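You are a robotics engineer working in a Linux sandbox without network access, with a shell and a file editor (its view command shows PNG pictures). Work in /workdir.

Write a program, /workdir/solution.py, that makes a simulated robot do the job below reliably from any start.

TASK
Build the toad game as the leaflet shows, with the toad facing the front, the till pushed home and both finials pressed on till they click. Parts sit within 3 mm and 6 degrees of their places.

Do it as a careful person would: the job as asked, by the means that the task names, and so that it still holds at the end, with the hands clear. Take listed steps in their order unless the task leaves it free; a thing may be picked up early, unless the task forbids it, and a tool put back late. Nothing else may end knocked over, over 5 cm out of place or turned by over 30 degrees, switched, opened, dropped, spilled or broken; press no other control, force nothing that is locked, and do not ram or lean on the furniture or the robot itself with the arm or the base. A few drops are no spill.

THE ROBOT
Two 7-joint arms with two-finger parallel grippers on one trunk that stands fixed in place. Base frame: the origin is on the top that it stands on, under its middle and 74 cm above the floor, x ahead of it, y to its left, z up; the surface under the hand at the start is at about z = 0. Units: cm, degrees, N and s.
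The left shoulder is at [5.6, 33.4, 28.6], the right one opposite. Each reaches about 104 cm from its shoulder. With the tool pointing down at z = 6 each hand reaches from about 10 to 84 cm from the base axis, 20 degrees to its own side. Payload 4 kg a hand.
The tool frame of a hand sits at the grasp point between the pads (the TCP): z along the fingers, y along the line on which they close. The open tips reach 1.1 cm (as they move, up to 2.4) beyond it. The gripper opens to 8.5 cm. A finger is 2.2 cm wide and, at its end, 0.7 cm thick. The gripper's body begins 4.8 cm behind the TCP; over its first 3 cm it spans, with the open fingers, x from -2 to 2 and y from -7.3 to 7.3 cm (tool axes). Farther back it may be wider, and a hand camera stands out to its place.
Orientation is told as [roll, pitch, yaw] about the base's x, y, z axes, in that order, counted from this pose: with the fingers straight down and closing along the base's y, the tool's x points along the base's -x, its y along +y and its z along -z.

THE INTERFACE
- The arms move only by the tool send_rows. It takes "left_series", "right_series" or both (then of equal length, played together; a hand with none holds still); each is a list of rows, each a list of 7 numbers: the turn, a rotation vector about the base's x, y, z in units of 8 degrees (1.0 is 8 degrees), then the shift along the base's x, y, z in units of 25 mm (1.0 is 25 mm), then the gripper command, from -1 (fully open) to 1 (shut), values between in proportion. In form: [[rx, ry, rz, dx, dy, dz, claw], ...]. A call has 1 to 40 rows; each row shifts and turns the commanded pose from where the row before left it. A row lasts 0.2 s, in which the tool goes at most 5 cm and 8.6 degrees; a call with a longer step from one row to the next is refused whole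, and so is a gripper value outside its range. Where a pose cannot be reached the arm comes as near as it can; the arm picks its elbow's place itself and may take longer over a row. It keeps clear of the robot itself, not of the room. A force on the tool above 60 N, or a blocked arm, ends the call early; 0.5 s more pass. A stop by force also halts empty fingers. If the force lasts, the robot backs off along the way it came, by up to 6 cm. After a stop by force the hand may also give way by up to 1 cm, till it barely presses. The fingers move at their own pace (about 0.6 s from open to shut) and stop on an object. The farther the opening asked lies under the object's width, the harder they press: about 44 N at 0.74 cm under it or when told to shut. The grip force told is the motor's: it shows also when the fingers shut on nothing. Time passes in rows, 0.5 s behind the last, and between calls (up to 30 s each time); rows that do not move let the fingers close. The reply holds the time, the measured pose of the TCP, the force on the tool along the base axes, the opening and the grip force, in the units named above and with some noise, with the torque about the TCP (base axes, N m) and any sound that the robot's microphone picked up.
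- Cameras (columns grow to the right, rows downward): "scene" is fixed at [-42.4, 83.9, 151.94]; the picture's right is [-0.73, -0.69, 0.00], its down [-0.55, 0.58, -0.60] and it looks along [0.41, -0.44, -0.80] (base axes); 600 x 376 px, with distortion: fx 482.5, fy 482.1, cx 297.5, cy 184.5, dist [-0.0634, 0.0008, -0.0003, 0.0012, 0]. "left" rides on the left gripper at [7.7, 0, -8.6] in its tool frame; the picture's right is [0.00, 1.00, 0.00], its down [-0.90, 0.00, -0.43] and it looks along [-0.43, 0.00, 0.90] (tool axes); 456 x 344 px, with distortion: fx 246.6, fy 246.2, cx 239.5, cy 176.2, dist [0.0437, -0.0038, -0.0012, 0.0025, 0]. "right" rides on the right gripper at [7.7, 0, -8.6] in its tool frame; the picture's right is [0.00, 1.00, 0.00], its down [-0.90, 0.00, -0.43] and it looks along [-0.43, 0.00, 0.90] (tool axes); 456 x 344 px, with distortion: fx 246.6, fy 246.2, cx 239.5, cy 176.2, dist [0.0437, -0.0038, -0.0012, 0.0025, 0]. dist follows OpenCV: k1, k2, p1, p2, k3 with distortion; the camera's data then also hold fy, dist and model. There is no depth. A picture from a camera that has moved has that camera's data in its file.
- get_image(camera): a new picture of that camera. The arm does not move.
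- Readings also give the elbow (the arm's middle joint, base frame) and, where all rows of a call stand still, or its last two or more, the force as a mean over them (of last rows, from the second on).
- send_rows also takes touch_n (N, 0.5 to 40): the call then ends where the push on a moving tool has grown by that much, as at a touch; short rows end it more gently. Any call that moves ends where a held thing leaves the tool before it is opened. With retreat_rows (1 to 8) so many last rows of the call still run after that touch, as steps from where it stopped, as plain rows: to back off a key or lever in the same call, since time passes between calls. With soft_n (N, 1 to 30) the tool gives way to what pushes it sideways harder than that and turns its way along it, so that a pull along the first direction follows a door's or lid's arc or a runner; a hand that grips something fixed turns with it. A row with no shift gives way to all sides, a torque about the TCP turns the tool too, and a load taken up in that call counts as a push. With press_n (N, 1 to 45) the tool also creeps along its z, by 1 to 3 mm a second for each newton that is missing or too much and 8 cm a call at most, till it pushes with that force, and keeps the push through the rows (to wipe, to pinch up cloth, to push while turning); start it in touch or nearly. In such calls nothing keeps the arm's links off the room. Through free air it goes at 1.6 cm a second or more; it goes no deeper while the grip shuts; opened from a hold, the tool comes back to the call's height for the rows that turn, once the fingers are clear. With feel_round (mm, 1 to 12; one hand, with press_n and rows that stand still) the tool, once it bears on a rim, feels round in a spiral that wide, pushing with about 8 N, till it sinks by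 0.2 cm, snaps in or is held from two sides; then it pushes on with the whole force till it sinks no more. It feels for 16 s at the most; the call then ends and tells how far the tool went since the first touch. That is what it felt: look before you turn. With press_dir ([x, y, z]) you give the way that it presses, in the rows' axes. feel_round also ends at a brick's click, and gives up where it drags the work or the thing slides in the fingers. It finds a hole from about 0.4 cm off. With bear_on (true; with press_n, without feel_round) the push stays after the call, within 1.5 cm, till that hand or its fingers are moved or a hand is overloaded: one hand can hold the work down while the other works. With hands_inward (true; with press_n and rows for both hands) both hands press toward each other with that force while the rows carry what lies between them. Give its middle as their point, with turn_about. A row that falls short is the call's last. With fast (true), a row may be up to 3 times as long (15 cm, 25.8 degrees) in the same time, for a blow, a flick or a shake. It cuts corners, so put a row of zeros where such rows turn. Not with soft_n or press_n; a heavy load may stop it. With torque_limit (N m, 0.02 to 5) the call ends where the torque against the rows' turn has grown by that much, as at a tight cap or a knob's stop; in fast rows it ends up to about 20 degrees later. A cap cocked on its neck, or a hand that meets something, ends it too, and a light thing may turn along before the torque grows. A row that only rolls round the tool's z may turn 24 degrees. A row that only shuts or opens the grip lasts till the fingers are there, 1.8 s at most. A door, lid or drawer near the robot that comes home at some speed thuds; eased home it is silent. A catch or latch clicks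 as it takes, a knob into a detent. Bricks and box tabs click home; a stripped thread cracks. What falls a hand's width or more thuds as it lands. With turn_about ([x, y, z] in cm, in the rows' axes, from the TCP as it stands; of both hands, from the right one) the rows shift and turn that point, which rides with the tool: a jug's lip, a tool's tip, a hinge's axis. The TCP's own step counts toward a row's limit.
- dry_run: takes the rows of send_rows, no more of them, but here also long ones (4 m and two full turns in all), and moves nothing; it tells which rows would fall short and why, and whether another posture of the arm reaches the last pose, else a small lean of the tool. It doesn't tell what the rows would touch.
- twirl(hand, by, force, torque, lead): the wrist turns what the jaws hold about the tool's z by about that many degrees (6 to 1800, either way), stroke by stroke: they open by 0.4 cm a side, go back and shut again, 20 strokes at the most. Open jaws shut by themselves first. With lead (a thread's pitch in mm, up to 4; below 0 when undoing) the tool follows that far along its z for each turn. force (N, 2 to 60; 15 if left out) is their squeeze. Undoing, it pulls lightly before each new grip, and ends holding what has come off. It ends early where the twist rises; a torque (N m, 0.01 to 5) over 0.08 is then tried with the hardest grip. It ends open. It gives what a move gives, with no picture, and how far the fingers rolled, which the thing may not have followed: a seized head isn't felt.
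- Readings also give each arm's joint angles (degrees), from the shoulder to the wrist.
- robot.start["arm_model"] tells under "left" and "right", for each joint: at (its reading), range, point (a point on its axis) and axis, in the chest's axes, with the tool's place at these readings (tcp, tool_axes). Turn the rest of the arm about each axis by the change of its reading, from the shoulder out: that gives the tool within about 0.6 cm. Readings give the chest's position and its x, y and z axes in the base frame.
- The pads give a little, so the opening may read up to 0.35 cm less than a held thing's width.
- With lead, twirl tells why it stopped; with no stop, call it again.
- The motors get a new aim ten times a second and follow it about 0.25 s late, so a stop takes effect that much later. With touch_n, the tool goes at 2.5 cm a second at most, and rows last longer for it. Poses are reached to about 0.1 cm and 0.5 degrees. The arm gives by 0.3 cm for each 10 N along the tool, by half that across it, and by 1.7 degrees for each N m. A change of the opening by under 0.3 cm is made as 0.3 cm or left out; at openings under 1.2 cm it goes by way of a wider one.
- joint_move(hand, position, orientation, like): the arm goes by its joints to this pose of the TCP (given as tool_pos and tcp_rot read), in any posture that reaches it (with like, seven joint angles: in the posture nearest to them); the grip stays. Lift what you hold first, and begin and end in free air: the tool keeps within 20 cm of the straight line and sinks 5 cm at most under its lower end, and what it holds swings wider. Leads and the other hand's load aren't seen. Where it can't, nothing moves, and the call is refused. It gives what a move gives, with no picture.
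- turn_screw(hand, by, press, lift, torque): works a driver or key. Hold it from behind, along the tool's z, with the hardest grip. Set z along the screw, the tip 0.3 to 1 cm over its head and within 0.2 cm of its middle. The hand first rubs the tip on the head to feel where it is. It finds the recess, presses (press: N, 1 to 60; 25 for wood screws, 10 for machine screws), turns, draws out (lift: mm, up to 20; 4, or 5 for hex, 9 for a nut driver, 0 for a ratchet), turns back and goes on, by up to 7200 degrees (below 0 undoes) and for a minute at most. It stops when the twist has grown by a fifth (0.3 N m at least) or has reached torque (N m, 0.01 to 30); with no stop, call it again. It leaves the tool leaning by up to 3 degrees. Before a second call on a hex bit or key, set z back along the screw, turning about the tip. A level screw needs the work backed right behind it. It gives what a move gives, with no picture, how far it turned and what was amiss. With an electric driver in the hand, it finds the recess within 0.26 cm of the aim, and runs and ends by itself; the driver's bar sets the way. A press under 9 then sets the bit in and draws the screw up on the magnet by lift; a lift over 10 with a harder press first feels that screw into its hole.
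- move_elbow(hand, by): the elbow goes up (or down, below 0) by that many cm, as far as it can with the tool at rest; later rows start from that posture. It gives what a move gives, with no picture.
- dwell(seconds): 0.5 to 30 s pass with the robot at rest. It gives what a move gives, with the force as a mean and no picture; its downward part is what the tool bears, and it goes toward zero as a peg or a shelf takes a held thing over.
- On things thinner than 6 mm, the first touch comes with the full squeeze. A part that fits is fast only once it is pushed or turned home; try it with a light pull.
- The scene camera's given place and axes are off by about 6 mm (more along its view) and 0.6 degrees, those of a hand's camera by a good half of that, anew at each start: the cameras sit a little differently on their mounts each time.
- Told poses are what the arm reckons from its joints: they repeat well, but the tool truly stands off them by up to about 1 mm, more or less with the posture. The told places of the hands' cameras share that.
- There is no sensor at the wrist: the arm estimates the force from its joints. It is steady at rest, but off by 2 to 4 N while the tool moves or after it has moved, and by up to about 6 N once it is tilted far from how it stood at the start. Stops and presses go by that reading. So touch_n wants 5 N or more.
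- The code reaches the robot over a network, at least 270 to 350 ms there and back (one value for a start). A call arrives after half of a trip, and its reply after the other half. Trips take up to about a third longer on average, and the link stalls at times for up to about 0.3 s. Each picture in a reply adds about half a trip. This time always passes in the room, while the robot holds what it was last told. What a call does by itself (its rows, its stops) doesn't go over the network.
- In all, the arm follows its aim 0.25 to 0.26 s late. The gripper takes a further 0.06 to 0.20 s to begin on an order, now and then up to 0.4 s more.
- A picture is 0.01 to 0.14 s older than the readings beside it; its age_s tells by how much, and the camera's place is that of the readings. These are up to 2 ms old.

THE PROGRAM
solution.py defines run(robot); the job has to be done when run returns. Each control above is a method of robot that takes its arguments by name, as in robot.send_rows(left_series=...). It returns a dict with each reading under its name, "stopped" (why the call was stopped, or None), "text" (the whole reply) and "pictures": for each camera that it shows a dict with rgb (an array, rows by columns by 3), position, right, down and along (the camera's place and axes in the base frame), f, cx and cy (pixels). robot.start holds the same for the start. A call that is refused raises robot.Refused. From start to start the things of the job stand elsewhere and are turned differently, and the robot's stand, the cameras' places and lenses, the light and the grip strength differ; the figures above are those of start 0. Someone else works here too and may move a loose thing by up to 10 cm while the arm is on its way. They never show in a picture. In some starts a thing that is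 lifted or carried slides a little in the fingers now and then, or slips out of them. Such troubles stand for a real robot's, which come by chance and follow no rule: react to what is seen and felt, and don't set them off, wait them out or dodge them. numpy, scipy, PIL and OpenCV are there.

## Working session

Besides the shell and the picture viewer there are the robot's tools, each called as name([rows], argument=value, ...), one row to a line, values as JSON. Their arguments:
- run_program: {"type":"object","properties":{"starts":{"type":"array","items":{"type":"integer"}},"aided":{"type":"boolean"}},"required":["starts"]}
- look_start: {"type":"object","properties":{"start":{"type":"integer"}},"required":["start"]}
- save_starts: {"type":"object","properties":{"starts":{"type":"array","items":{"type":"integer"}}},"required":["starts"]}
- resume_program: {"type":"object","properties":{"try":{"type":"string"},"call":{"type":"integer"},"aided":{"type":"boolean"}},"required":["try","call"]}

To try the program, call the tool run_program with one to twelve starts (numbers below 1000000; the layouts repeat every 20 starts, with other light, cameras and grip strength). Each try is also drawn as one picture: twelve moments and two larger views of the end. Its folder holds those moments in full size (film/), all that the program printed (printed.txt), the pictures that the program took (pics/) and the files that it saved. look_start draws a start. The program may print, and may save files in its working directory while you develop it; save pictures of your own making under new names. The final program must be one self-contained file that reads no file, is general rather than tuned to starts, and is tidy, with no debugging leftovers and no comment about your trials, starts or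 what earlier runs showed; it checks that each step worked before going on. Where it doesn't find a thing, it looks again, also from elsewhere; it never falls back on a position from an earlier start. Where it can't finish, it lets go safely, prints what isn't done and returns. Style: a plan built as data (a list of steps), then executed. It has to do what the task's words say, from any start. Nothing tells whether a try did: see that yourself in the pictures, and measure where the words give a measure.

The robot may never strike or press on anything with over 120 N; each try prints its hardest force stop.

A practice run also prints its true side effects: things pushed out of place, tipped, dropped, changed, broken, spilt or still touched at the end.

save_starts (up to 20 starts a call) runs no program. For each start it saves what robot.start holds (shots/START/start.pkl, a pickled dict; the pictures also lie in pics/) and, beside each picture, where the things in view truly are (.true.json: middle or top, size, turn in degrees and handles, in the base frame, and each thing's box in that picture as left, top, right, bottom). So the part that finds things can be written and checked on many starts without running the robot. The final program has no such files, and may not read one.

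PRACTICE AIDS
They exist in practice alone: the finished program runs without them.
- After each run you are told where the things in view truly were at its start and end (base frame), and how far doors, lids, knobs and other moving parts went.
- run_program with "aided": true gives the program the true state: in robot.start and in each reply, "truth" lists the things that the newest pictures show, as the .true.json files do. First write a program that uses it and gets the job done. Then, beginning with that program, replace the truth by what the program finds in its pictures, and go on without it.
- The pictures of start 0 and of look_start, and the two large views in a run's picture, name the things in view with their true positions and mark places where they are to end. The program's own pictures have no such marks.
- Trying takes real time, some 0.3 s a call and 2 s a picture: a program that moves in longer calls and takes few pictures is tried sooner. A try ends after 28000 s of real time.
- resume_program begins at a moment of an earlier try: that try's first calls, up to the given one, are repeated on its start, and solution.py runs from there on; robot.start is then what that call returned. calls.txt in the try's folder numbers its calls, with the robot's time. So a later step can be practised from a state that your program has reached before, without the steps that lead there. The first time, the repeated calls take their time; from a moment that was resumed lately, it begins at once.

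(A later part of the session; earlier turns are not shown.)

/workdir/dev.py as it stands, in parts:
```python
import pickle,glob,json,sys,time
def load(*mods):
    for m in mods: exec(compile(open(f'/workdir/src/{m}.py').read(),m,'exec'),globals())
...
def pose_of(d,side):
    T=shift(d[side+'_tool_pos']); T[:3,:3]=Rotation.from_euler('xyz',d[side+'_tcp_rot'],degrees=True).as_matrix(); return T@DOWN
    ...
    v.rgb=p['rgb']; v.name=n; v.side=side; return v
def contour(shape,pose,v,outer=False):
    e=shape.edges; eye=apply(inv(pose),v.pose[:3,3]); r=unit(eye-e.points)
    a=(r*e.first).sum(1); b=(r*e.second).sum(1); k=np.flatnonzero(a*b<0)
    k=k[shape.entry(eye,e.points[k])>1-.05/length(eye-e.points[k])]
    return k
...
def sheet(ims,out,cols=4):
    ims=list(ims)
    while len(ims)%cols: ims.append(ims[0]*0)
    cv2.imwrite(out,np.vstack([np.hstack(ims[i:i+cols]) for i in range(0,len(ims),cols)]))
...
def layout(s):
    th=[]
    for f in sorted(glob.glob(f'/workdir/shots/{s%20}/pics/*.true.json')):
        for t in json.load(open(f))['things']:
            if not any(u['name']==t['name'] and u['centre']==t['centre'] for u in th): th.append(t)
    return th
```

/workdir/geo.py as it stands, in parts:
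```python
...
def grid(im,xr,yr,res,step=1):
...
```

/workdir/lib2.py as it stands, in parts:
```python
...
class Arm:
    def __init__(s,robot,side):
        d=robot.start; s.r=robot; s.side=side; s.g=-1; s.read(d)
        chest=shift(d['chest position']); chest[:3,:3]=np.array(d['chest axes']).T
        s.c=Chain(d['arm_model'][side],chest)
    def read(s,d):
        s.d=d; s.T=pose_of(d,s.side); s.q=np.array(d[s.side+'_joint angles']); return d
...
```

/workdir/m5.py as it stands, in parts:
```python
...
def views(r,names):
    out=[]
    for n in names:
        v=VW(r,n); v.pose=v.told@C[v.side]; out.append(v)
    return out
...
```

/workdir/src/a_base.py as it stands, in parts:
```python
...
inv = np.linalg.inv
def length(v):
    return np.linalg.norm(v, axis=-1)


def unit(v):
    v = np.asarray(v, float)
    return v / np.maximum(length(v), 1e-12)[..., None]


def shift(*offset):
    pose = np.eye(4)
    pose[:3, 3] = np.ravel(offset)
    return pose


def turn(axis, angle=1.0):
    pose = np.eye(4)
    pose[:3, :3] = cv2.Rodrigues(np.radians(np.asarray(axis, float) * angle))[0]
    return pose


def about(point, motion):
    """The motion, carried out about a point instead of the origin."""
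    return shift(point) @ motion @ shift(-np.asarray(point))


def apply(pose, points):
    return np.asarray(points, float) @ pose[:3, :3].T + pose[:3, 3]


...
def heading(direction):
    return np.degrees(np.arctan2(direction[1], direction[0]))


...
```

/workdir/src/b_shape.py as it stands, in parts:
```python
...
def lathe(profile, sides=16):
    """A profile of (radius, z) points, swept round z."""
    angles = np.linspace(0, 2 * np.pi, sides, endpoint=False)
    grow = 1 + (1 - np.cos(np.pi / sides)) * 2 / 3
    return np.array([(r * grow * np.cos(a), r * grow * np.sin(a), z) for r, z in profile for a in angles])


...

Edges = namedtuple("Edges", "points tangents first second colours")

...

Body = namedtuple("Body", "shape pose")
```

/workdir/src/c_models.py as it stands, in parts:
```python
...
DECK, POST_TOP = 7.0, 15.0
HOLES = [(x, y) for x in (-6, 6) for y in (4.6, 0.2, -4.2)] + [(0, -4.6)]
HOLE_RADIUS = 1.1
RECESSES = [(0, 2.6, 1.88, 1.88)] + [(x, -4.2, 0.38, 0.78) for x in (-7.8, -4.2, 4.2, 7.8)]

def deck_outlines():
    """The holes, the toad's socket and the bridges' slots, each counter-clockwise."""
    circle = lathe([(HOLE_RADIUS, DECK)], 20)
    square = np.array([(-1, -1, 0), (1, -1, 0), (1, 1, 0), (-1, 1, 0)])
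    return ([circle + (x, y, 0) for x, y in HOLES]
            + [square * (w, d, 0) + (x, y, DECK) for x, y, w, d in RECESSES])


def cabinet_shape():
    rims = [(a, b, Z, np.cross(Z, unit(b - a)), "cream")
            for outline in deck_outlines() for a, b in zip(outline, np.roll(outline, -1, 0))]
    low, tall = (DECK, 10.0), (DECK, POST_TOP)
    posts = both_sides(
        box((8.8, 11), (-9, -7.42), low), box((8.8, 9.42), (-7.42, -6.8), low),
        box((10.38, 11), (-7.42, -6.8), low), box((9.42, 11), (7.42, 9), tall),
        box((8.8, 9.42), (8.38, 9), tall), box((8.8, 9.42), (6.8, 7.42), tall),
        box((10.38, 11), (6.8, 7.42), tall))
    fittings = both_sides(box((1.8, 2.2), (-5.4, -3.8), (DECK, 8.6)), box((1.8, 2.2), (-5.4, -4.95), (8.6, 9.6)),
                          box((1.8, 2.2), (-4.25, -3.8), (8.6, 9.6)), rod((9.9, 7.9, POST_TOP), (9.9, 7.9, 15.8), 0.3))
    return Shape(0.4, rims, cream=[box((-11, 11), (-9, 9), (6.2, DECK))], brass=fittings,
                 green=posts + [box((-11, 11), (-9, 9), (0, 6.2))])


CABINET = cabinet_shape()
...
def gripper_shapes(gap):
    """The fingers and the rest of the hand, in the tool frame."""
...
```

View /workdir/tmp/a.png

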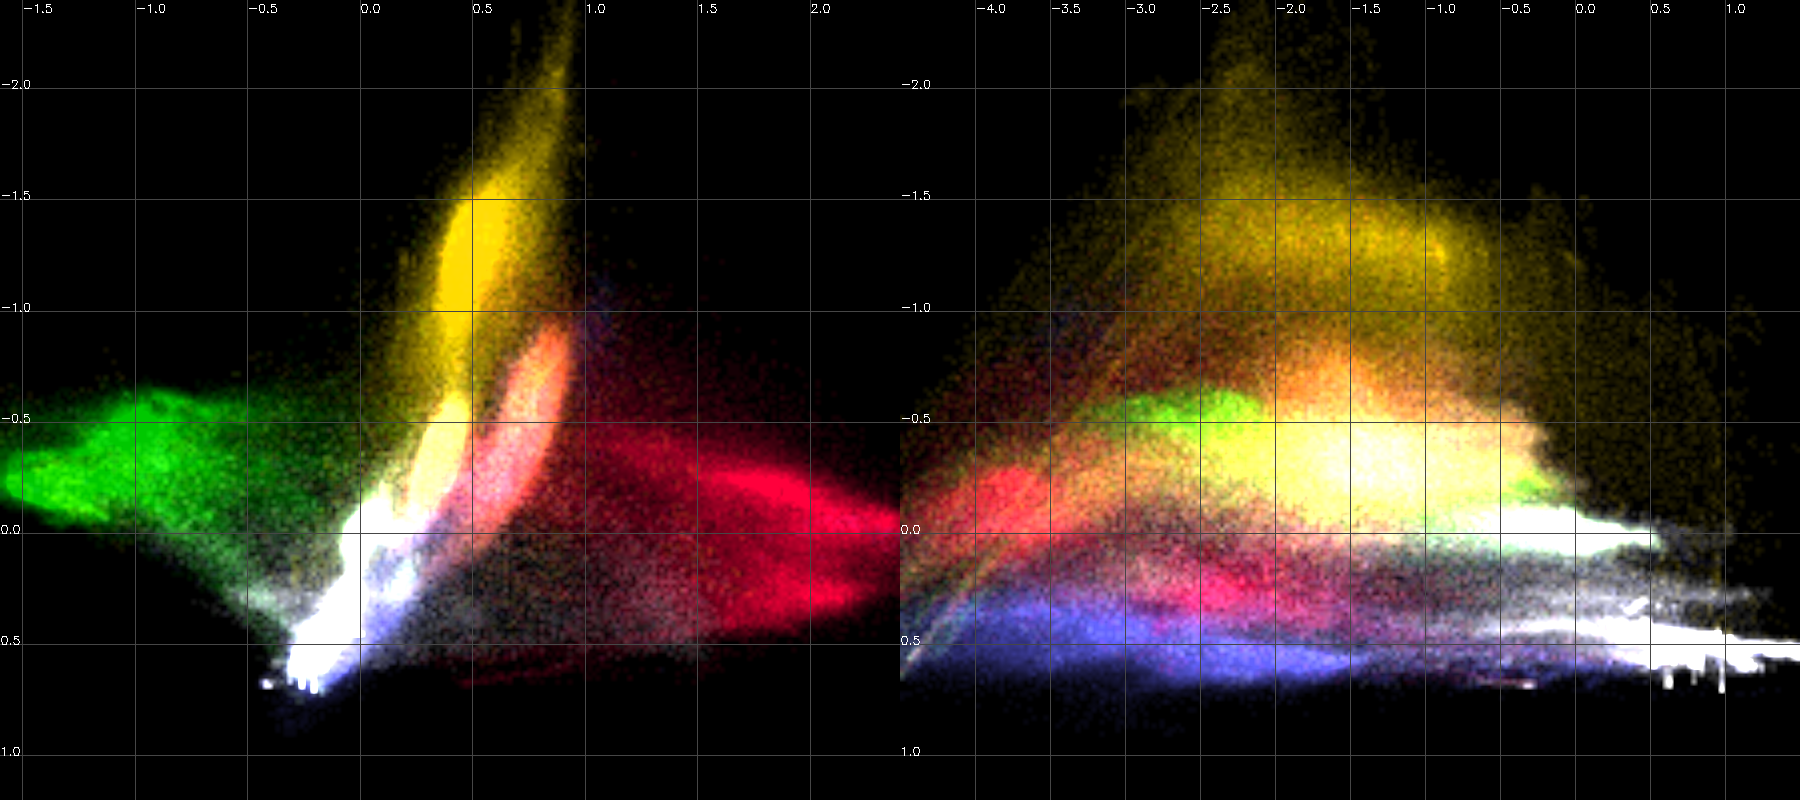

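```bash
cd /workdir; python - <<'E'
import re
s=open('src/b_shape.py').read()
i=s.index('Edges = namedtuple')
s=s[:i]+'''Body = namedtuple("Body", "shape pose")
Patch = namedtuple("Patch", "colour points normal")
Edges = namedtuple("Edges", "points tangents first second colours")


def mark(colour, outline):
    """A flat patch on a face, its outline counter-clockwise as seen from outside."""
    outline = np.array(outline, float)
    return Patch(colour, outline, unit(np.cross(outline[1] - outline[0], outline[2] - outline[1])))


class Shape:
    """A rigid thing: convex solids, listed by colour, and marks on them. Dark marks are holes."""

    def __init__(self, spacing, marks=(), **solids):
        self.spacing, self.marks = spacing, list(marks)
        self.hulls = [ConvexHull(solid) for group in solids.values() for solid in group]
        colours = [colour for colour, group in solids.items() for _ in group]
        self.solids = [Patch(colour, hull.points[hull.vertices], None) for colour, hull in zip(colours, self.hulls)]
        planes = [np.unique(hull.equations.round(5), axis=0) for hull in self.hulls]
        self.planes = np.vstack(planes)
        self.starts = np.cumsum([0] + [len(p) for p in planes[:-1]])
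        self.corners = np.vstack([solid.points for solid in self.solids])
        self.middle = (self.corners.min(0) + self.corners.max(0)) / 2
        self.radius = length(self.corners - self.middle).max()

    def distance(self, points):
        """A lower bound of each point's distance, below zero inside."""
        heights = points @ self.planes[:, :3].T + self.planes[:, 3]
        return np.maximum.reduceat(heights, self.starts, axis=1).min(1)

    def entry(self, eye, targets):
        """At which share of the way from the eye to each target the ray enters."""
        shares = np.full(len(targets), np.inf)
        near = length(np.cross(unit(targets - eye), self.middle - eye)) < self.radius
        if near.any():
            rates = ((targets[near] - eye) @ self.planes[:, :3].T + 1e-12).astype(np.float32)
            cuts = -(self.planes[:, :3] @ eye + self.planes[:, 3]).astype(np.float32) / rates
            enter = np.maximum.reduceat(np.where(rates < 0, cuts, -np.inf), self.starts, axis=1)
            leave = np.minimum.reduceat(np.where(rates > 0, cuts, np.inf), self.starts, axis=1)
            shares[near] = np.where((enter < leave) & (enter > 0), enter, np.inf).min(1)
        return shares

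    def along(self, start, end, first, second, colour):
        count = max(1, round(length(end - start) / self.spacing))
        return [(start + share * (end - start), unit(end - start), first, second, colour)
                for share in (np.arange(count) + 0.5) / count]

    @cached_property
    def edges(self):
        """Points along the open edges, each with its two faces' normals."""
        rims, rows = [], []
        for hole in self.marks:
            if hole.colour == "dark":
                for start, end in zip(hole.points, np.roll(hole.points, -1, 0)):
                    rims += self.along(start, end, hole.normal, np.cross(hole.normal, unit(end - start)), "cream")
        for hull, solid in zip(self.hulls, self.solids):
            normals = hull.equations[:, :3]
            for face, neighbours in enumerate(hull.neighbors):
                for corner, other in enumerate(neighbours):
                    if other > face and normals[face] @ normals[other] < 0.99999:
                        start, end = hull.points[np.delete(hull.simplices[face], corner)]
                        rows += self.along(start, end, normals[face], normals[other], solid.colour)
        edges = Edges(*map(np.array, zip(*rims, *rows)))
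        ways = edges.first + edges.second, edges.first - edges.second, edges.second - edges.first
        keep = np.all([self.distance(edges.points + 0.02 * unit(way)) > -0.001 for way in ways], axis=0)
        keep[:len(rims)] = True
        return Edges(*(column[keep] for column in edges))

    @cached_property
    def skin(self):
        """Points spread over the surface."""
        points = [self.corners]
        for hull in self.hulls:
            for triangle in hull.points[hull.simplices]:
                steps = int(np.ceil(length(triangle - np.roll(triangle, 1, 0)).max() / self.spacing))
                i, j = np.triu_indices(steps + 1)
                points.append(np.c_[i, j - i, steps - j] @ triangle / steps)
        points = np.vstack(points)
        points = points[np.unique(np.round(points / self.spacing), axis=0, return_index=True)[1]]
        return points[self.distance(points) > -0.05]


def patches(bodies):
    """The bodies' solids and marks in their places, in the order in which they cover each other from above."""
    placed = []
    for shape, pose in bodies:
        solids = [solid._replace(points=apply(pose, solid.points)) for solid in shape.solids]
        placed += sorted(solids, key=lambda solid: solid.points[:, 2].max())
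        placed += [Patch(colour, apply(pose, points), pose[:3, :3] @ normal) for colour, points, normal in shape.marks]
    return placed


'''
open('src/b_shape.py','w').write(s)
s=open('src/c_models.py').read()
a=s.index('def deck_outlines'); b=s.index('    low, tall =')
s=s[:a]+'''def cabinet_shape():
    circle = lathe([(HOLE_RADIUS, DECK)], 20)
    square = np.array([(-1, -1, 0), (1, -1, 0), (1, 1, 0), (-1, 1, 0)])
    holes = ([mark("dark", circle + (x, y, 0)) for x, y in HOLES]
             + [mark("dark", square * (w, d, 0) + (x, y, DECK)) for x, y, w, d in RECESSES])
'''+s[b:].replace('Shape(0.4, rims,','Shape(0.4, holes,')
open('src/c_models.py','w').write(s)
E
cat > src/d_view.py <<'E'
# ---------------------------------------------------------------------------
# Pictures
# ---------------------------------------------------------------------------

# Each material is a line of tones (log red/green, log blue/green), counted from
# the deck's cream, and the width of that line. Gloss draws a tone toward grey.
MATERIALS = {
    "cream": ([(-0.03, 0.08), (0.07, -0.12)], 0.06),
    "wood": ([(0.24, -0.12), (0.42, -0.5)], 0.06),
    "table": ([(0.25, 0.1), (0.62, -0.25), (0.87, -0.85)], 0.07),
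    "brass": ([(0.25, -0.8), (0.5, -1.3), (0.9, -2.2)], 0.12),
    "green": ([(-0.6, 0.1), (-0.8, -0.35), (-1.5, -0.25)], 0.18),
    "red": ([(0.7, 0.45), (1.45, 0), (2.4, 0)], 0.18),
    "grey": ([(-0.1, 0.42), (-0.2, 0.55)], 0.1)}
CREAM = np.array([0.2, -0.62])
TONE_STEP, TONE_LIMIT = 0.025, 2.5


def material_table():
    """For each tone, the chance of each material."""
    axis = np.arange(-TONE_LIMIT, TONE_LIMIT + TONE_STEP, TONE_STEP)
    tones = np.stack(np.meshgrid(axis, axis, indexing="ij"), -1)
    scores = []
    for line, width in MATERIALS.values():
        points = np.vstack([np.linspace(a, b, 12) for a, b in zip(line, line[1:])])
        scores.append((1 + (length(tones[:, :, None] - points).min(2) / width) ** 2 / 6) ** -4)
    return np.float32(scores / np.sum(scores, 0))


MATERIAL_TABLE = material_table()


def small_motion(values):
    """A shift (three values) and a turn (three more) as one pose."""
    return shift(values[:3]) @ turn(values[3:6])


def sample(image, pixels):
    """The image's values at pixel places given as rows x columns x 2; zero outside."""
    return cv2.remap(image, pixels.astype(np.float32), None, cv2.INTER_LINEAR)


def fill(canvas, corners, value):
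    outline = cv2.convexHull(np.int32(np.clip(corners, -4000, 4000) * 16))
    cv2.fillConvexPoly(canvas, outline, value, shift=4)


def camera_pose(picture):
    pose = shift(picture["position"])
    pose[:3, :3] = Rotation.from_matrix(np.array([picture["right"], picture["down"], picture["along"]]).T).as_matrix()
    return pose


class Camera:
    """What is known of a hand camera: its told mount, that mount's error and its colour cast."""

    def __init__(self, picture, tool):
        self.mount = inv(tool) @ camera_pose(picture)
        self.error, self.cream, self.calibrated = np.eye(4), CREAM, False


class View:
    """One picture from a hand camera, with the hand as it then stood."""

    def __init__(self, picture, camera, gap):
        self.camera, self.told = camera, camera_pose(picture)
        self.tool = self.told @ inv(camera.mount)
        self.hand = [Body(shape, self.tool) for shape in gripper_shapes(round(gap, 1))]
        self.focal = np.array([picture["f"], picture.get("fy", picture["f"])])
        self.centre = np.array([picture["cx"], picture["cy"]])
        self.dist = np.array(picture.get("dist", np.zeros(5)), float)
        self.light = cv2.GaussianBlur(((picture["rgb"].astype(np.float32) + 0.5) / 256) ** 2.2, (0, 0), 0.6)
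        logs = np.log(self.light + 0.002)
        self.tones = logs[..., [0, 2]] - logs[..., [1]]
        self.develop()

    def develop(self):
        """Applies the camera's calibration and sorts the pixels by material."""
        self.pose = self.told @ self.camera.error
        self.eye = self.pose[:3, 3]
        cells = np.rint((np.clip(self.tones - self.camera.cream, -TONE_LIMIT, TONE_LIMIT) + TONE_LIMIT) / TONE_STEP)
        chance = dict(zip(MATERIALS, MATERIAL_TABLE[:, cells[..., 0].astype(int), cells[..., 1].astype(int)]))
        brightness = self.light[..., 1]
        deck = np.average(brightness, weights=chance["cream"] * brightness + 1e-9)
        chance["dark"] = 1 / (1 + (brightness / np.float32(0.25 * deck)) ** 4)
        chance["cream"] = chance["cream"] * (1 - chance["dark"])
        chance["white"] = chance["grey"] * np.clip(brightness / 0.1 - 1, 0, 1)
        chance["sun"] = 1 - chance["red"]
        self.chance = chance
        self.open = 1 - self.covered(patches(self.hand), 3)

    def project(self, points):
        local = (points - self.eye) @ self.pose[:3, :3]
        x, y = np.clip(np.moveaxis(local[..., :2] / np.maximum(local[..., 2:], 1e-3), -1, 0), -3, 3)
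        k1, k2, p1, p2, k3 = self.dist
        r = np.minimum(x * x + y * y, 2)
        gain = 1 + r * (k1 + r * (k2 + r * k3))
        return np.stack([x * gain + 2 * p1 * x * y + p2 * (r + 2 * x * x),
                         y * gain + 2 * p2 * x * y + p1 * (r + 2 * y * y)], -1) * self.focal + self.centre

    def covered(self, solids, margin):
        """One where these solids, grown by some pixels, show in the picture, else zero."""
        canvas = np.zeros(self.light.shape[:2], np.float32)
        for solid in solids:
            if np.min((solid.points - self.eye) @ self.pose[:3, 2]) > 1:
                fill(canvas, self.project(solid.points), 1.0)
        return cv2.dilate(canvas, np.ones((2 * margin + 1,) * 2, np.uint8))


# ---------------------------------------------------------------------------
# Finding things by their coloured silhouettes
# ---------------------------------------------------------------------------

Match = namedtuple("Match", "score share seen pose")


class Evidence:
    """What some views show round a place, laid out on a level grid through it.

    Pixels that the hand or the given solids cover count neither for nor against anything.
    """

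    def __init__(self, views, solids, middle, half, cell):
        self.middle, self.cell = np.array(middle, float), cell
        self.half = np.ceil(np.broadcast_to(half, 2) / cell).astype(int)
        xs, ys = (np.arange(-n, n + 1) * cell for n in self.half)
        self.grid = np.stack(np.meshgrid(xs, ys, 0.0), -1)[:, :, 0] + middle
        self.layers = []
        for view in views:
            pixels = view.project(self.grid)
            known = sample(view.open * (1 - view.covered(solids, 1)), pixels)
            if known.any():
                self.layers.append((view, pixels, known, {}))

    @staticmethod
    def votes(layer, colour):
        view, pixels, known, cache = layer
        if colour not in cache:
            cache[colour] = known * (2 * sample(view.chance[colour], pixels) - 1)
        return cache[colour]

    def blob(self, colour, area, skipped):
        """Middle of the largest patch of this colour on which the views agree, or None."""
        votes = sum(self.votes(layer, colour) for layer in self.layers)
        seen = sum(layer[2] for layer in self.layers)
        count, labels, stats, middles = cv2.connectedComponentsWithStats(
            np.uint8(votes > np.maximum(0.4 * seen, 0.4) * np.ones(self.grid.shape[:2])))
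        for label in 1 + np.argsort(-stats[1:, cv2.CC_STAT_AREA]):
            place = self.middle + np.r_[(middles[label] - self.half) * self.cell, 0]
            if stats[label, cv2.CC_STAT_AREA] * self.cell ** 2 > area and all(length(place - p) > 1 for p in skipped):
                return place
        return None

    def match(self, group, pose, colours, span):
        """Slides a group of bodies from a pose by up to span; gives the best fit of their colours."""
        drawing = patches(Body(shape, pose @ place) for shape, place in group)
        corners = np.vstack([patch.points for patch in drawing])
        ends = np.cumsum([len(patch.points) for patch in drawing])[:-1]
        steps = np.ceil(np.broadcast_to(span, 2) / self.cell).astype(int)
        total, stencils = np.zeros(2 * steps[::-1] + 1, np.float32), []
        for layer in self.layers:
            eye = layer[0].eye
            cast = eye + (corners - eye) * (eye[2] - self.middle[2]) / np.maximum(eye[2] - corners[:, 2:], 1)
            cells = (cast - self.middle)[:, :2] / self.cell + self.half
            low = np.maximum(np.floor(cells.min(0)), steps).astype(int)
            high = np.minimum(np.ceil(cells.max(0)) + 1, 2 * self.half + 1 - steps).astype(int)
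            if np.any(high <= low):
                continue
            canvas = np.zeros((high - low)[::-1], np.uint8)
            for patch, outline in zip(drawing, np.split(cells - low, ends)):
                if patch.normal is None or patch.normal @ (eye - patch.points[0]) > 0:
                    fill(canvas, outline, colours.index(patch.colour) + 1 if patch.colour in colours else 0)
            window = np.s_[low[1] - steps[1]:high[1] + steps[1], low[0] - steps[0]:high[0] + steps[0]]
            for number, colour in enumerate(colours, 1):
                stencil = np.float32(canvas == number)
                if stencil.any():
                    total += cv2.matchTemplate(self.votes(layer, colour)[window], stencil, cv2.TM_CCORR)
            stencils.append((layer[2][window], canvas > 0))
        row, column = np.unravel_index(total.argmax(), total.shape)
        seen = sum(known[row:, column:][:len(used), :len(used.T)][used].sum() for known, used in stencils)
        whole = max((used.sum() for _, used in stencils), default=0)
        offset = (np.array([column, row]) - steps) * self.cell
        return Match(total.max() * self.cell ** 2, total.max() / (seen + 1), seen / (whole + 1), shift(*offset, 0) @ pose)


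# ---------------------------------------------------------------------------
# Measuring things by their edges
# ---------------------------------------------------------------------------

Outline = namedtuple("Outline", "points pixels normals weights")
Measure = namedtuple("Measure", "values doubts support")


def outline(shape, pose, view, blockers):
    """The points of a shape's outline that a view shows, with their pixels, outward normals and colours."""
    edges, eye = shape.edges, apply(inv(pose), view.eye)
    rays = eye - edges.points
    chosen = np.flatnonzero((rays * edges.first).sum(1) * (rays * edges.second).sum(1) < 0)
    pixels = view.project(apply(pose, edges.points[chosen]))
    chosen = chosen[np.all((pixels > 5) & (pixels < np.array(view.light.shape[1::-1]) - 6), axis=1)]
    for other, place in [Body(shape, pose), *view.hand, *blockers]:
        local = inv(place) @ pose
        entry = other.entry(apply(local, eye), apply(local, edges.points[chosen]))
        chosen = chosen[entry > 1 - 0.06 / length(rays[chosen])]
    points = edges.points[chosen]
    pixels, ahead, outside = (view.project(apply(pose, points + 0.01 * way)) for way in (
        0, edges.tangents[chosen], edges.first[chosen] + edges.second[chosen]))
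    normals = unit((ahead - pixels)[:, ::-1] * (1, -1))
    normals *= np.sign(((outside - pixels) * normals).sum(1, keepdims=True))
    clear = length(ahead - pixels) > 0.2 * 0.01 * view.focal[0] / length(rays[chosen])
    return points[clear], pixels[clear], normals[clear], edges.colours[chosen][clear]


def trace(shape, pose, view, blockers, reach):
    """Looks across the expected outline, so many pixels each way, for the edge of the thing's colour."""
    points, pixels, normals, colours = outline(shape, pose, view, blockers)
    offsets, weights = np.zeros(len(points)), np.zeros(len(points))
    steps = np.arange(-reach - 2.5, reach + 2.6, 0.5)
    for colour in set(colours):
        own = colours == colour
        places = pixels[own, None] + steps[:, None] * normals[own, None]
        light, chance = sample(view.light, places), sample(view.chance[colour], places)
        tone = np.exp(np.insert(MATERIALS[colour][0][1] + view.camera.cream, 1, 0))
        rise = light[:, 2:] - light[:, :-2]
        rise = length(rise - 0.75 * (rise @ unit(tone))[..., None] * unit(tone))[:, 3:-3]
        before, peak, after = rise[:, :-2], rise[:, 1:-1], rise[:, 2:]
        fitting = (0.05 + chance[:, :-10]) * (1.1 - chance[:, 10:])
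        merit = (peak >= before) * (peak > after) * peak * fitting * (1 - 0.4 * (steps[5:-5] / reach) ** 2)
        best = np.arange(len(merit)), merit.argmax(1)
        bend = np.minimum(before[best] - 2 * peak[best] + after[best], -1e-9)
        offsets[own] = steps[5:-5][best[1]] + np.clip(0.25 * (before[best] - after[best]) / bend, -0.25, 0.25)
        grain = 0.0015 + 0.01 * light.mean((1, 2))
        weights[own] = (merit[best] > 0) * fitting[best] / (1 + (grain / (peak[best] + 1e-9)) ** 2)
    return Outline(points, pixels + offsets[:, None] * normals, normals, weights)


def measure(shape, views, placing, spreads, blockers=(), reaches=(5, 2.5, 1.5)):
    """The values at which placing(values, view) lays the shape's outline on the pictures' edges.

    The spreads tell how far each value is expected to lie from zero.
    """
    spreads = np.array(spreads, float)
    free = np.flatnonzero(spreads)
    values = np.zeros(len(spreads))
    for reach in reaches:
        traces = [trace(shape, placing(values, view), view, blockers, reach) for view in views]

        def misses(trial):
            return np.concatenate([((view.project(apply(placing(trial, view), t.points)) - t.pixels) * t.normals).sum(1)
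                                   for view, t in zip(views, traces)])

        miss = misses(values)
        slopes = np.array([misses(values + 0.01 * step) - miss for step in np.diag(spreads)[free]]).T / 0.01
        trust = np.concatenate([t.weights * 300 / (20 + t.weights.sum()) for t in traces])
        change = np.zeros(len(free))
        for width in np.geomspace(reach, 0.25 * reach, 6):
            closeness = 1 / (1 + ((miss + slopes @ change) / width) ** 2) ** 2
            weighted = slopes.T * trust * closeness
            normal = weighted @ slopes + np.eye(len(free))
            change = np.linalg.solve(normal, -weighted @ miss - values[free] / spreads[free])
        values[free] += change * spreads[free]
    doubts = np.zeros(len(spreads))
    doubts[free] = np.sqrt(np.diag(inv(normal))) * spreads[free]
    near = np.abs(miss + slopes @ change) < 1
    return Measure(values, doubts, np.concatenate([t.weights for t in traces])[near].sum() / (len(miss) + 5))


def nudged(body, values):
    """A body's pose after a small motion about its middle, along the base's axes."""
    return about(apply(body.pose, body.shape.middle), small_motion(values)) @ body.pose


def settle(body, views, spreads, blockers=(), reaches=(5, 2.5, 1.5)):
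    """A body's pose as its edges in the views give it, and how well they support it."""
    found = measure(body.shape, views, lambda values, view: nudged(body, values), spreads, blockers, reaches)
    return nudged(body, found.values), found


def calibrate(camera, views, cabinet, blockers):
    """Finds a camera's mount error and colour cast from views of the cabinet; gives the cabinet's pose."""
    body = Body(CABINET, cabinet)

    def placing(values, view):
        sway = values[12 + 6 * views.index(view):][:6]
        return view.pose @ inv(view.pose @ small_motion(values[6:12] + sway)) @ nudged(body, values)

    spreads = [1, 1, 0, 0, 0, 3] + [0.4] * 6 + [0.03] * 6 * len(views)
    found = measure(CABINET, views, placing, spreads, blockers, (9, 6, 3, 2, 1.5))
    cabinet = nudged(body, found.values)
    deck = apply(cabinet, [[(x, y, DECK) for x in np.linspace(-4, 4, 9) for y in (-8, -2, -1, 0, 6, 7, 8)]])
    tones = np.vstack([sample(view.tones, view.project(deck))[sample(view.open, view.project(deck)) > 0.99]
                       for view in views])
    camera.error, camera.cream = camera.error @ small_motion(found.values[6:12]), np.median(tones, axis=0)
    for view in views:
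        view.develop()
    return cabinet, found


E
python - <<'E'
s=open('/workdir/dev.py').read()
a=s.index('def VW'); b=s.index('def contour')
s=s[:a]+'''CAMS={}
def VW(run,n,cal=None):
    d=pickle.load(open(f'{run}/{n}.pkl','rb')); side,p=list(d['pictures'].items())[0]
    st=int(run.split('start')[-1])
    if (st,side) not in CAMS:
        f=f'{run}/start.pkl' if os.path.exists(f'{run}/start.pkl') else f'/workdir/shots/{st}/start.pkl'
        s0=pickle.load(open(f,'rb')); CAMS[st,side]=Camera(s0['pictures'][side],pose_of(s0,side))
    if cal is not None: CAMS[st,side].error=cal
    v=View(p,CAMS[st,side],d['last'][side+'_finger_gap'] if 'last' in d else 8.5)
    v.rgb=p['rgb']; v.name=n; v.side=side; return v
'''+s[b:]
s=s.replace('import pickle,','import os,pickle,')
open('/workdir/dev.py','w').write(s)
E
cat > t1.py <<'E'
from dev import *
for s in (6,9,12,13):
    run=f'runs/006_start{s}'; tr=[t for t in layout(s) if 'cab' in t['name']][0]
    t=time.time(); vs=[VW(run,n) for n in ('l_over','r_over')]; t1=time.time()
    ev=Evidence(vs,[],(32,5,7),(38,48),.5)
    ms=[ev.match([Body(CABINET,np.eye(4))],shift(32,5,0)@turn(Z,a),['cream','dark','green'],(20,30)) for a in range(0,360,8)]
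    m=max(ms,key=lambda m:m.score); k=np.argmax([m.score for m in ms])
    print(s,tr['centre'],tr['yaw'],m.pose[:2,3],heading(m.pose[:3,0]).round(),np.round(m[:3],2),'flip',np.round([ms[(k+j)%45].score for j in (22,23)]),round(t1-t,2),round(time.time()-t1,2))
    ev=Evidence(vs,[],apply(m.pose,(0,0,7)),22,.3)
    ms=[ev.match([Body(CABINET,np.eye(4))],m.pose@turn(Z,a),['cream','dark','green'],3) for a in np.r_[-8:9:2,172:189:2]]
    print([int(m.score) for m in ms]); m=max(ms,key=lambda m:m.score)
    for side in 'lr':
        if s==13 and side=='r': names=['over','cal0','cal1','board0']
        else: names=['cal0','cal1','cal2']
        for nn in (names,['over','cal0','cal2'],['over','cal1','cal2']):
            CAMS.clear(); t=time.time(); v2=[VW(run,f'{side}_{n}') for n in nn]
            T,f=calibrate(v2[0].camera,v2,m.pose,[])
            print('  ',side,T[:2,3].round(2),heading(T[:3,0]).round(2),f.values[6:12].round(2),f.doubts[6:12].round(2),round(f.support,2),v2[0].camera.cream.round(2),round(time.time()-t,2))
E
python t1.py
```

```text
6 [32.1, 9.0, 7.9] 178.0 [32.   8.5] 176.0 [305.21   0.34   1.76] flip [ 71. 123.] 0.1 0.31
[160, 204, 262, 313, 357, 369, 341, 290, 241, 53, 82, 118, 155, 189, 196, 176, 147, 120]
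   l [31.91  9.03] 178.12 [0.2  0.26 0.12 0.43 0.08 0.01] [0.07 0.06 0.03 0.12 0.2  0.36] 0.79 [ 0.13 -0.5 ] 0.92
   l [31.92  9.04] 177.68 [ 0.29  0.29  0.12  0.46 -0.2   0.39] [0.06 0.06 0.03 0.12 0.11 0.16] 0.77 [ 0.12 -0.49] 0.64
   l [31.94  9.02] 177.85 [ 0.32  0.29  0.11  0.54 -0.16  0.18] [0.06 0.06 0.03 0.11 0.12 0.19] 0.76 [ 0.12 -0.5 ] 0.39
   r [32.04  8.93] 177.48 [ 0.17  0.14  0.28 -0.23  0.44  0.18] [0.07 0.06 0.03 0.12 0.2  0.36] 0.88 [ 0.2  -0.57] 0.42
   r [32.04  8.93] 177.66 [ 0.21  0.12  0.28 -0.27  0.42 -0.02] [0.05 0.06 0.03 0.12 0.09 0.11] 0.89 [ 0.2  -0.58] 0.32
   r [32.05  8.92] 177.61 [ 0.21  0.12  0.29 -0.25  0.41  0.03] [0.06 0.06 0.03 0.11 0.1  0.13] 0.88 [ 0.2  -0.58] 0.34
9 [31.9, 0.4, 7.9] 5.0 [31.5  0.5] 8.0 [490.45   0.52   1.84] flip [364. 256.] 0.07 0.54
[506, 572, 624, 612, 560, 497, 437, 380, 330, 367, 410, 444, 434, 400, 361, 321, 285, 252]
   l [31.85  0.5 ] 4.61 [-0.14  0.46 -0.12  0.3   0.09  0.08] [0.07 0.05 0.03 0.1  0.2  0.36] 0.89 [ 0.2  -0.72] 0.56
   l [31.86  0.49] 4.69 [-0.16  0.44 -0.12  0.26  0.15  0.  ] [0.05 0.06 0.03 0.11 0.09 0.12] 0.89 [ 0.2  -0.71] 0.44
   l [31.85  0.48] 4.69 [-0.14  0.49 -0.11  0.32  0.13  0.03] [0.05 0.06 0.03 0.1  0.1  0.14] 0.89 [ 0.2  -0.71] 0.47
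   r [31.88  0.38] 4.65 [ 0.29  0.01 -0.08 -0.05  0.17 -0.  ] [0.07 0.05 0.03 0.1  0.2  0.35] 0.89 [ 0.17 -0.73] 0.65
   r [31.88  0.38] 4.6 [ 0.33  0.02 -0.09 -0.03  0.07  0.02] [0.06 0.07 0.03 0.12 0.11 0.14] 0.9 [ 0.16 -0.72] 0.35
   r [31.88  0.38] 4.61 [ 0.32  0.02 -0.07 -0.02  0.1   0.04] [0.07 0.06 0.03 0.1  0.12 0.17] 0.9 [ 0.16 -0.72] 0.37
12 [21.8, -0.2, 7.9] -92.0 [22.  0.] -88.0 [261.49   0.46   1.15] flip [193. 144.] 0.06 0.28
[295, 323, 338, 320, 297, 264, 235, 203, 175, 208, 224, 225, 215, 194, 180, 164, 165, 163]
   l [21.86 -0.08] -92.03 [-0.05  0.13 -0.28  0.03 -0.01  0.  ] [0.07 0.05 0.03 0.1  0.2  0.36] 0.89 [ 0.27 -0.71] 0.43
   l [21.87 -0.06] -92.12 [-0.    0.16 -0.29  0.05 -0.13  0.06] [0.05 0.05 0.03 0.1  0.1  0.1 ] 0.9 [ 0.27 -0.71] 0.36
   l [21.88 -0.08] -92.02 [ 0.01  0.17 -0.3   0.11 -0.1  -0.04] [0.06 0.06 0.03 0.1  0.11 0.13] 0.9 [ 0.27 -0.71] 0.29
   r [21.77 -0.13] -92.06 [ 0.14 -0.42 -0.38 -0.15 -0.05 -0.04] [0.07 0.05 0.03 0.1  0.19 0.36] 0.8 [ 0.32 -0.69] 0.47
   r [21.77 -0.14] -92.0 [ 0.15 -0.41 -0.39 -0.12 -0.05 -0.11] [0.06 0.05 0.03 0.1  0.11 0.12] 0.81 [ 0.31 -0.68] 0.43
   r [21.77 -0.12] -91.95 [ 0.1  -0.41 -0.39 -0.12  0.04 -0.11] [0.07 0.06 0.03 0.1  0.13 0.15] 0.8 [ 0.31 -0.68] 0.37
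13 [34.5, 4.2, 7.9] 33.0 [34.5  4. ] 32.0 [459.14   0.49   1.84] flip [228. 268.] 0.08 0.32
[293, 349, 404, 463, 489, 500, 471, 418, 357, 173, 223, 265, 302, 312, 312, 294, 263, 216]
   l [34.47  4.24] 32.91 [ 0.26  0.05  0.02 -0.33  0.14  0.01] [0.08 0.05 0.02 0.1  0.21 0.36] 0.89 [ 0.26 -0.65] 0.5
   l [34.47  4.24] 32.82 [ 0.26  0.09  0.02 -0.26  0.13  0.12] [0.05 0.05 0.03 0.1  0.1  0.13] 0.86 [ 0.27 -0.65] 0.45
   l [34.49  4.22] 32.86 [ 0.29  0.08  0.01 -0.27  0.12  0.07] [0.06 0.06 0.03 0.1  0.11 0.16] 0.88 [ 0.27 -0.66] 0.33
   r [34.32  4.3 ] 32.97 [-0.01  0.15 -0.29  0.21 -0.39 -0.09] [0.32 0.28 0.14 0.09 0.09 0.11] 0.84 [ 0.19 -0.57] 0.47
   r [34.46  4.3 ] 33.02 [-0.03  0.24 -0.23  0.13 -0.35 -0.12] [0.21 0.18 0.09 0.11 0.11 0.16] 0.87 [ 0.19 -0.57] 0.4
   r [34.38  4.31] 33.02 [-0.04  0.17 -0.26  0.14 -0.33 -0.11] [0.27 0.22 0.1  0.11 0.11 0.17] 0.88 [ 0.19 -0.57] 0.34
```

```bash
cd /workdir; rm -f tmp/a.png; cat >> dev.py <<'E'
COL=dict(table=(40,60,110),wood=(120,170,220),brass=(0,255,255),cream=(220,255,220),green=(0,170,0),red=(60,0,255),white=(255,200,200))
def classes(v):
    return np.uint8(np.clip(sum(v.chance[c][...,None]*np.array(k) for c,k in COL.items())*(.5+.5*v.open[...,None]),0,255))
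E
cat > t2.py <<'E'
from dev import *
ims=[]
for s,names in ((6,('l_over','r_board0')),(9,('l_rack1','r_board0')),(12,('l_rack0','r_board1')),(13,('r_over','r_board1'))):
    for n in names:
        v=VW(f'runs/006_start{s}',n); 
        v.camera.cream=np.array({6:{'l':(.12,-.5),'r':(.2,-.58)},9:{'l':(.2,-.71),'r':(.17,-.72)},12:{'l':(.27,-.71),'r':(.31,-.68)},13:{'l':(.27,-.65),'r':(.19,-.57)}}[s][n[0]]); v.develop()
        ims+=[v.rgb[:260,:,::-1],classes(v)[:260]]
sheet(ims,'tmp/a.png')
E
python t2.py
```

```text
(no output)
```

View /workdir/tmp/a.png

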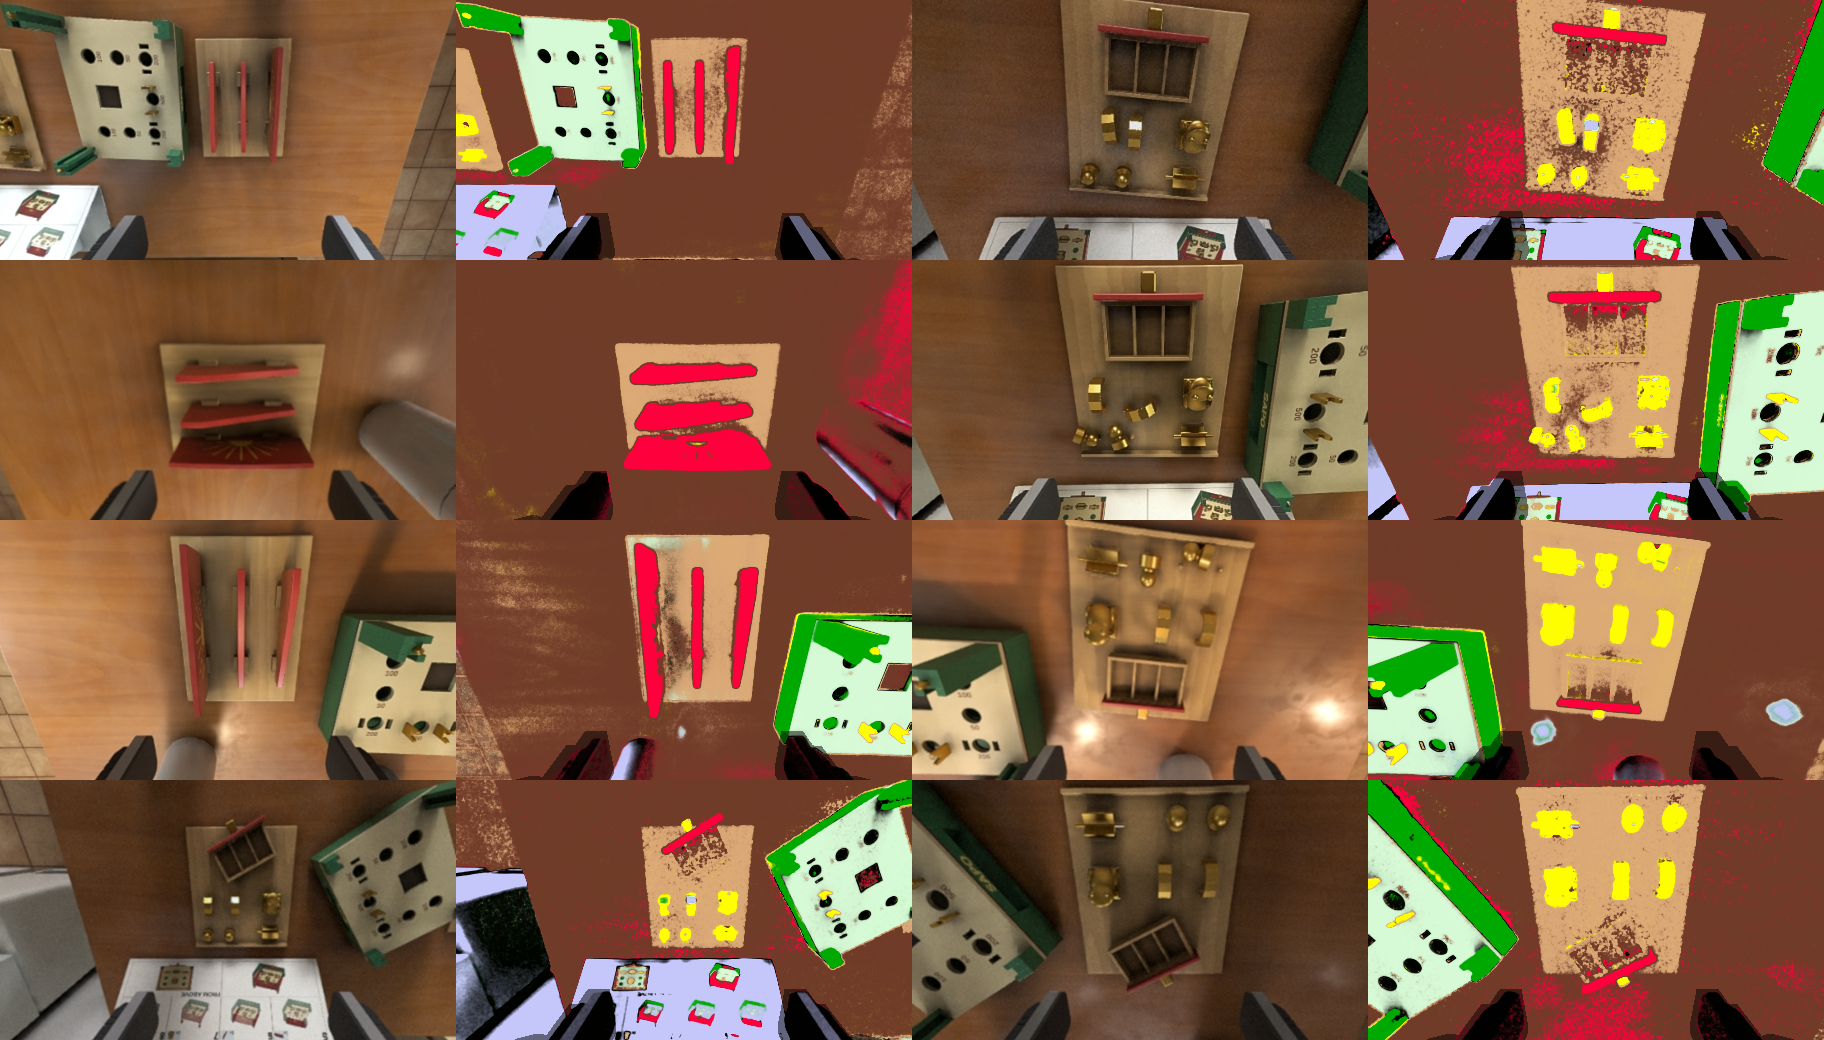

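```bash
cd /workdir; rm -f tmp/a.png; cat > t2.py <<'E'
from dev import *
run='runs/006_start9'; vs=[VW(run,n) for n in ('l_over','r_over')]
T=shift(31.85,.45,0)@turn(Z,4.6)
ev=Evidence(vs,[],apply(T,(0,0,7)),22,.15)
for c in (['cream'],['dark'],['green'],['cream','dark','green']): print(c,ev.match([Body(CABINET,np.eye(4))],T,c,1)[:3])
ims=[cv2.cvtColor(np.uint8(127+127*ev.votes(l,c)),cv2.COLOR_GRAY2BGR) for l in ev.layers for c in ('cream','dark','green')]
sheet(ims,'tmp/b.png',6)
import geo
C=pickle.load(open('tmp/cal1.pkl','rb'))
ims=[]
for s in (12,6):
    run=f'runs/006_start{s}'; v2=[VW(run,'l_'+n) for n in ('over','cal0','cal1','cal2')]; tr=layout(s); c=[t for t in tr if 'cab' in t['name']][0]
    calibrate(v2[0].camera,v2,shift(*c['centre'][:2],0)@turn(Z,c['yaw']),[]); v=VW(run,'l_rack1'); w=[t for t in tr if 'back' in t['name']][0]['centre']
    xs,zs=np.meshgrid(np.arange(-10,10,.025),np.arange(9,-1,-.025)); P=np.stack([xs+w[0],0*xs+w[1]-.4,zs+.8],-1)
    im=np.ascontiguousarray(sample(v.rgb,v.project(P))[...,::-1]); im=np.uint8(255*(im/255)**.7)
    for x in range(-9,10): cv2.line(im,(400+40*x,395),(400+40*x,400),(255,255,255))
    for z in range(9): cv2.line(im,(0,360-40*z),(8,360-40*z),(255,255,255))
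    ims.append(im)
a=np.hstack(ims); b=cv2.imread('tmp/b.png'); cv2.imwrite('tmp/a.png',np.vstack([a,cv2.resize(b,(1600,267))]))
E
python t2.py
```

```text
['cream'] (np.float32(487.53345), np.float32(0.75977206), np.float64(1.9665067749275962))
['dark'] (np.float32(17.809736), np.float32(0.17286389), np.float64(1.999126637554585))
['green'] (np.float32(139.1992), np.float32(0.72194654), np.float64(1.6354981866768468))
['cream', 'dark', 'green'] (np.float32(643.654), np.float32(0.686253), np.float64(1.9185604317209002))
```

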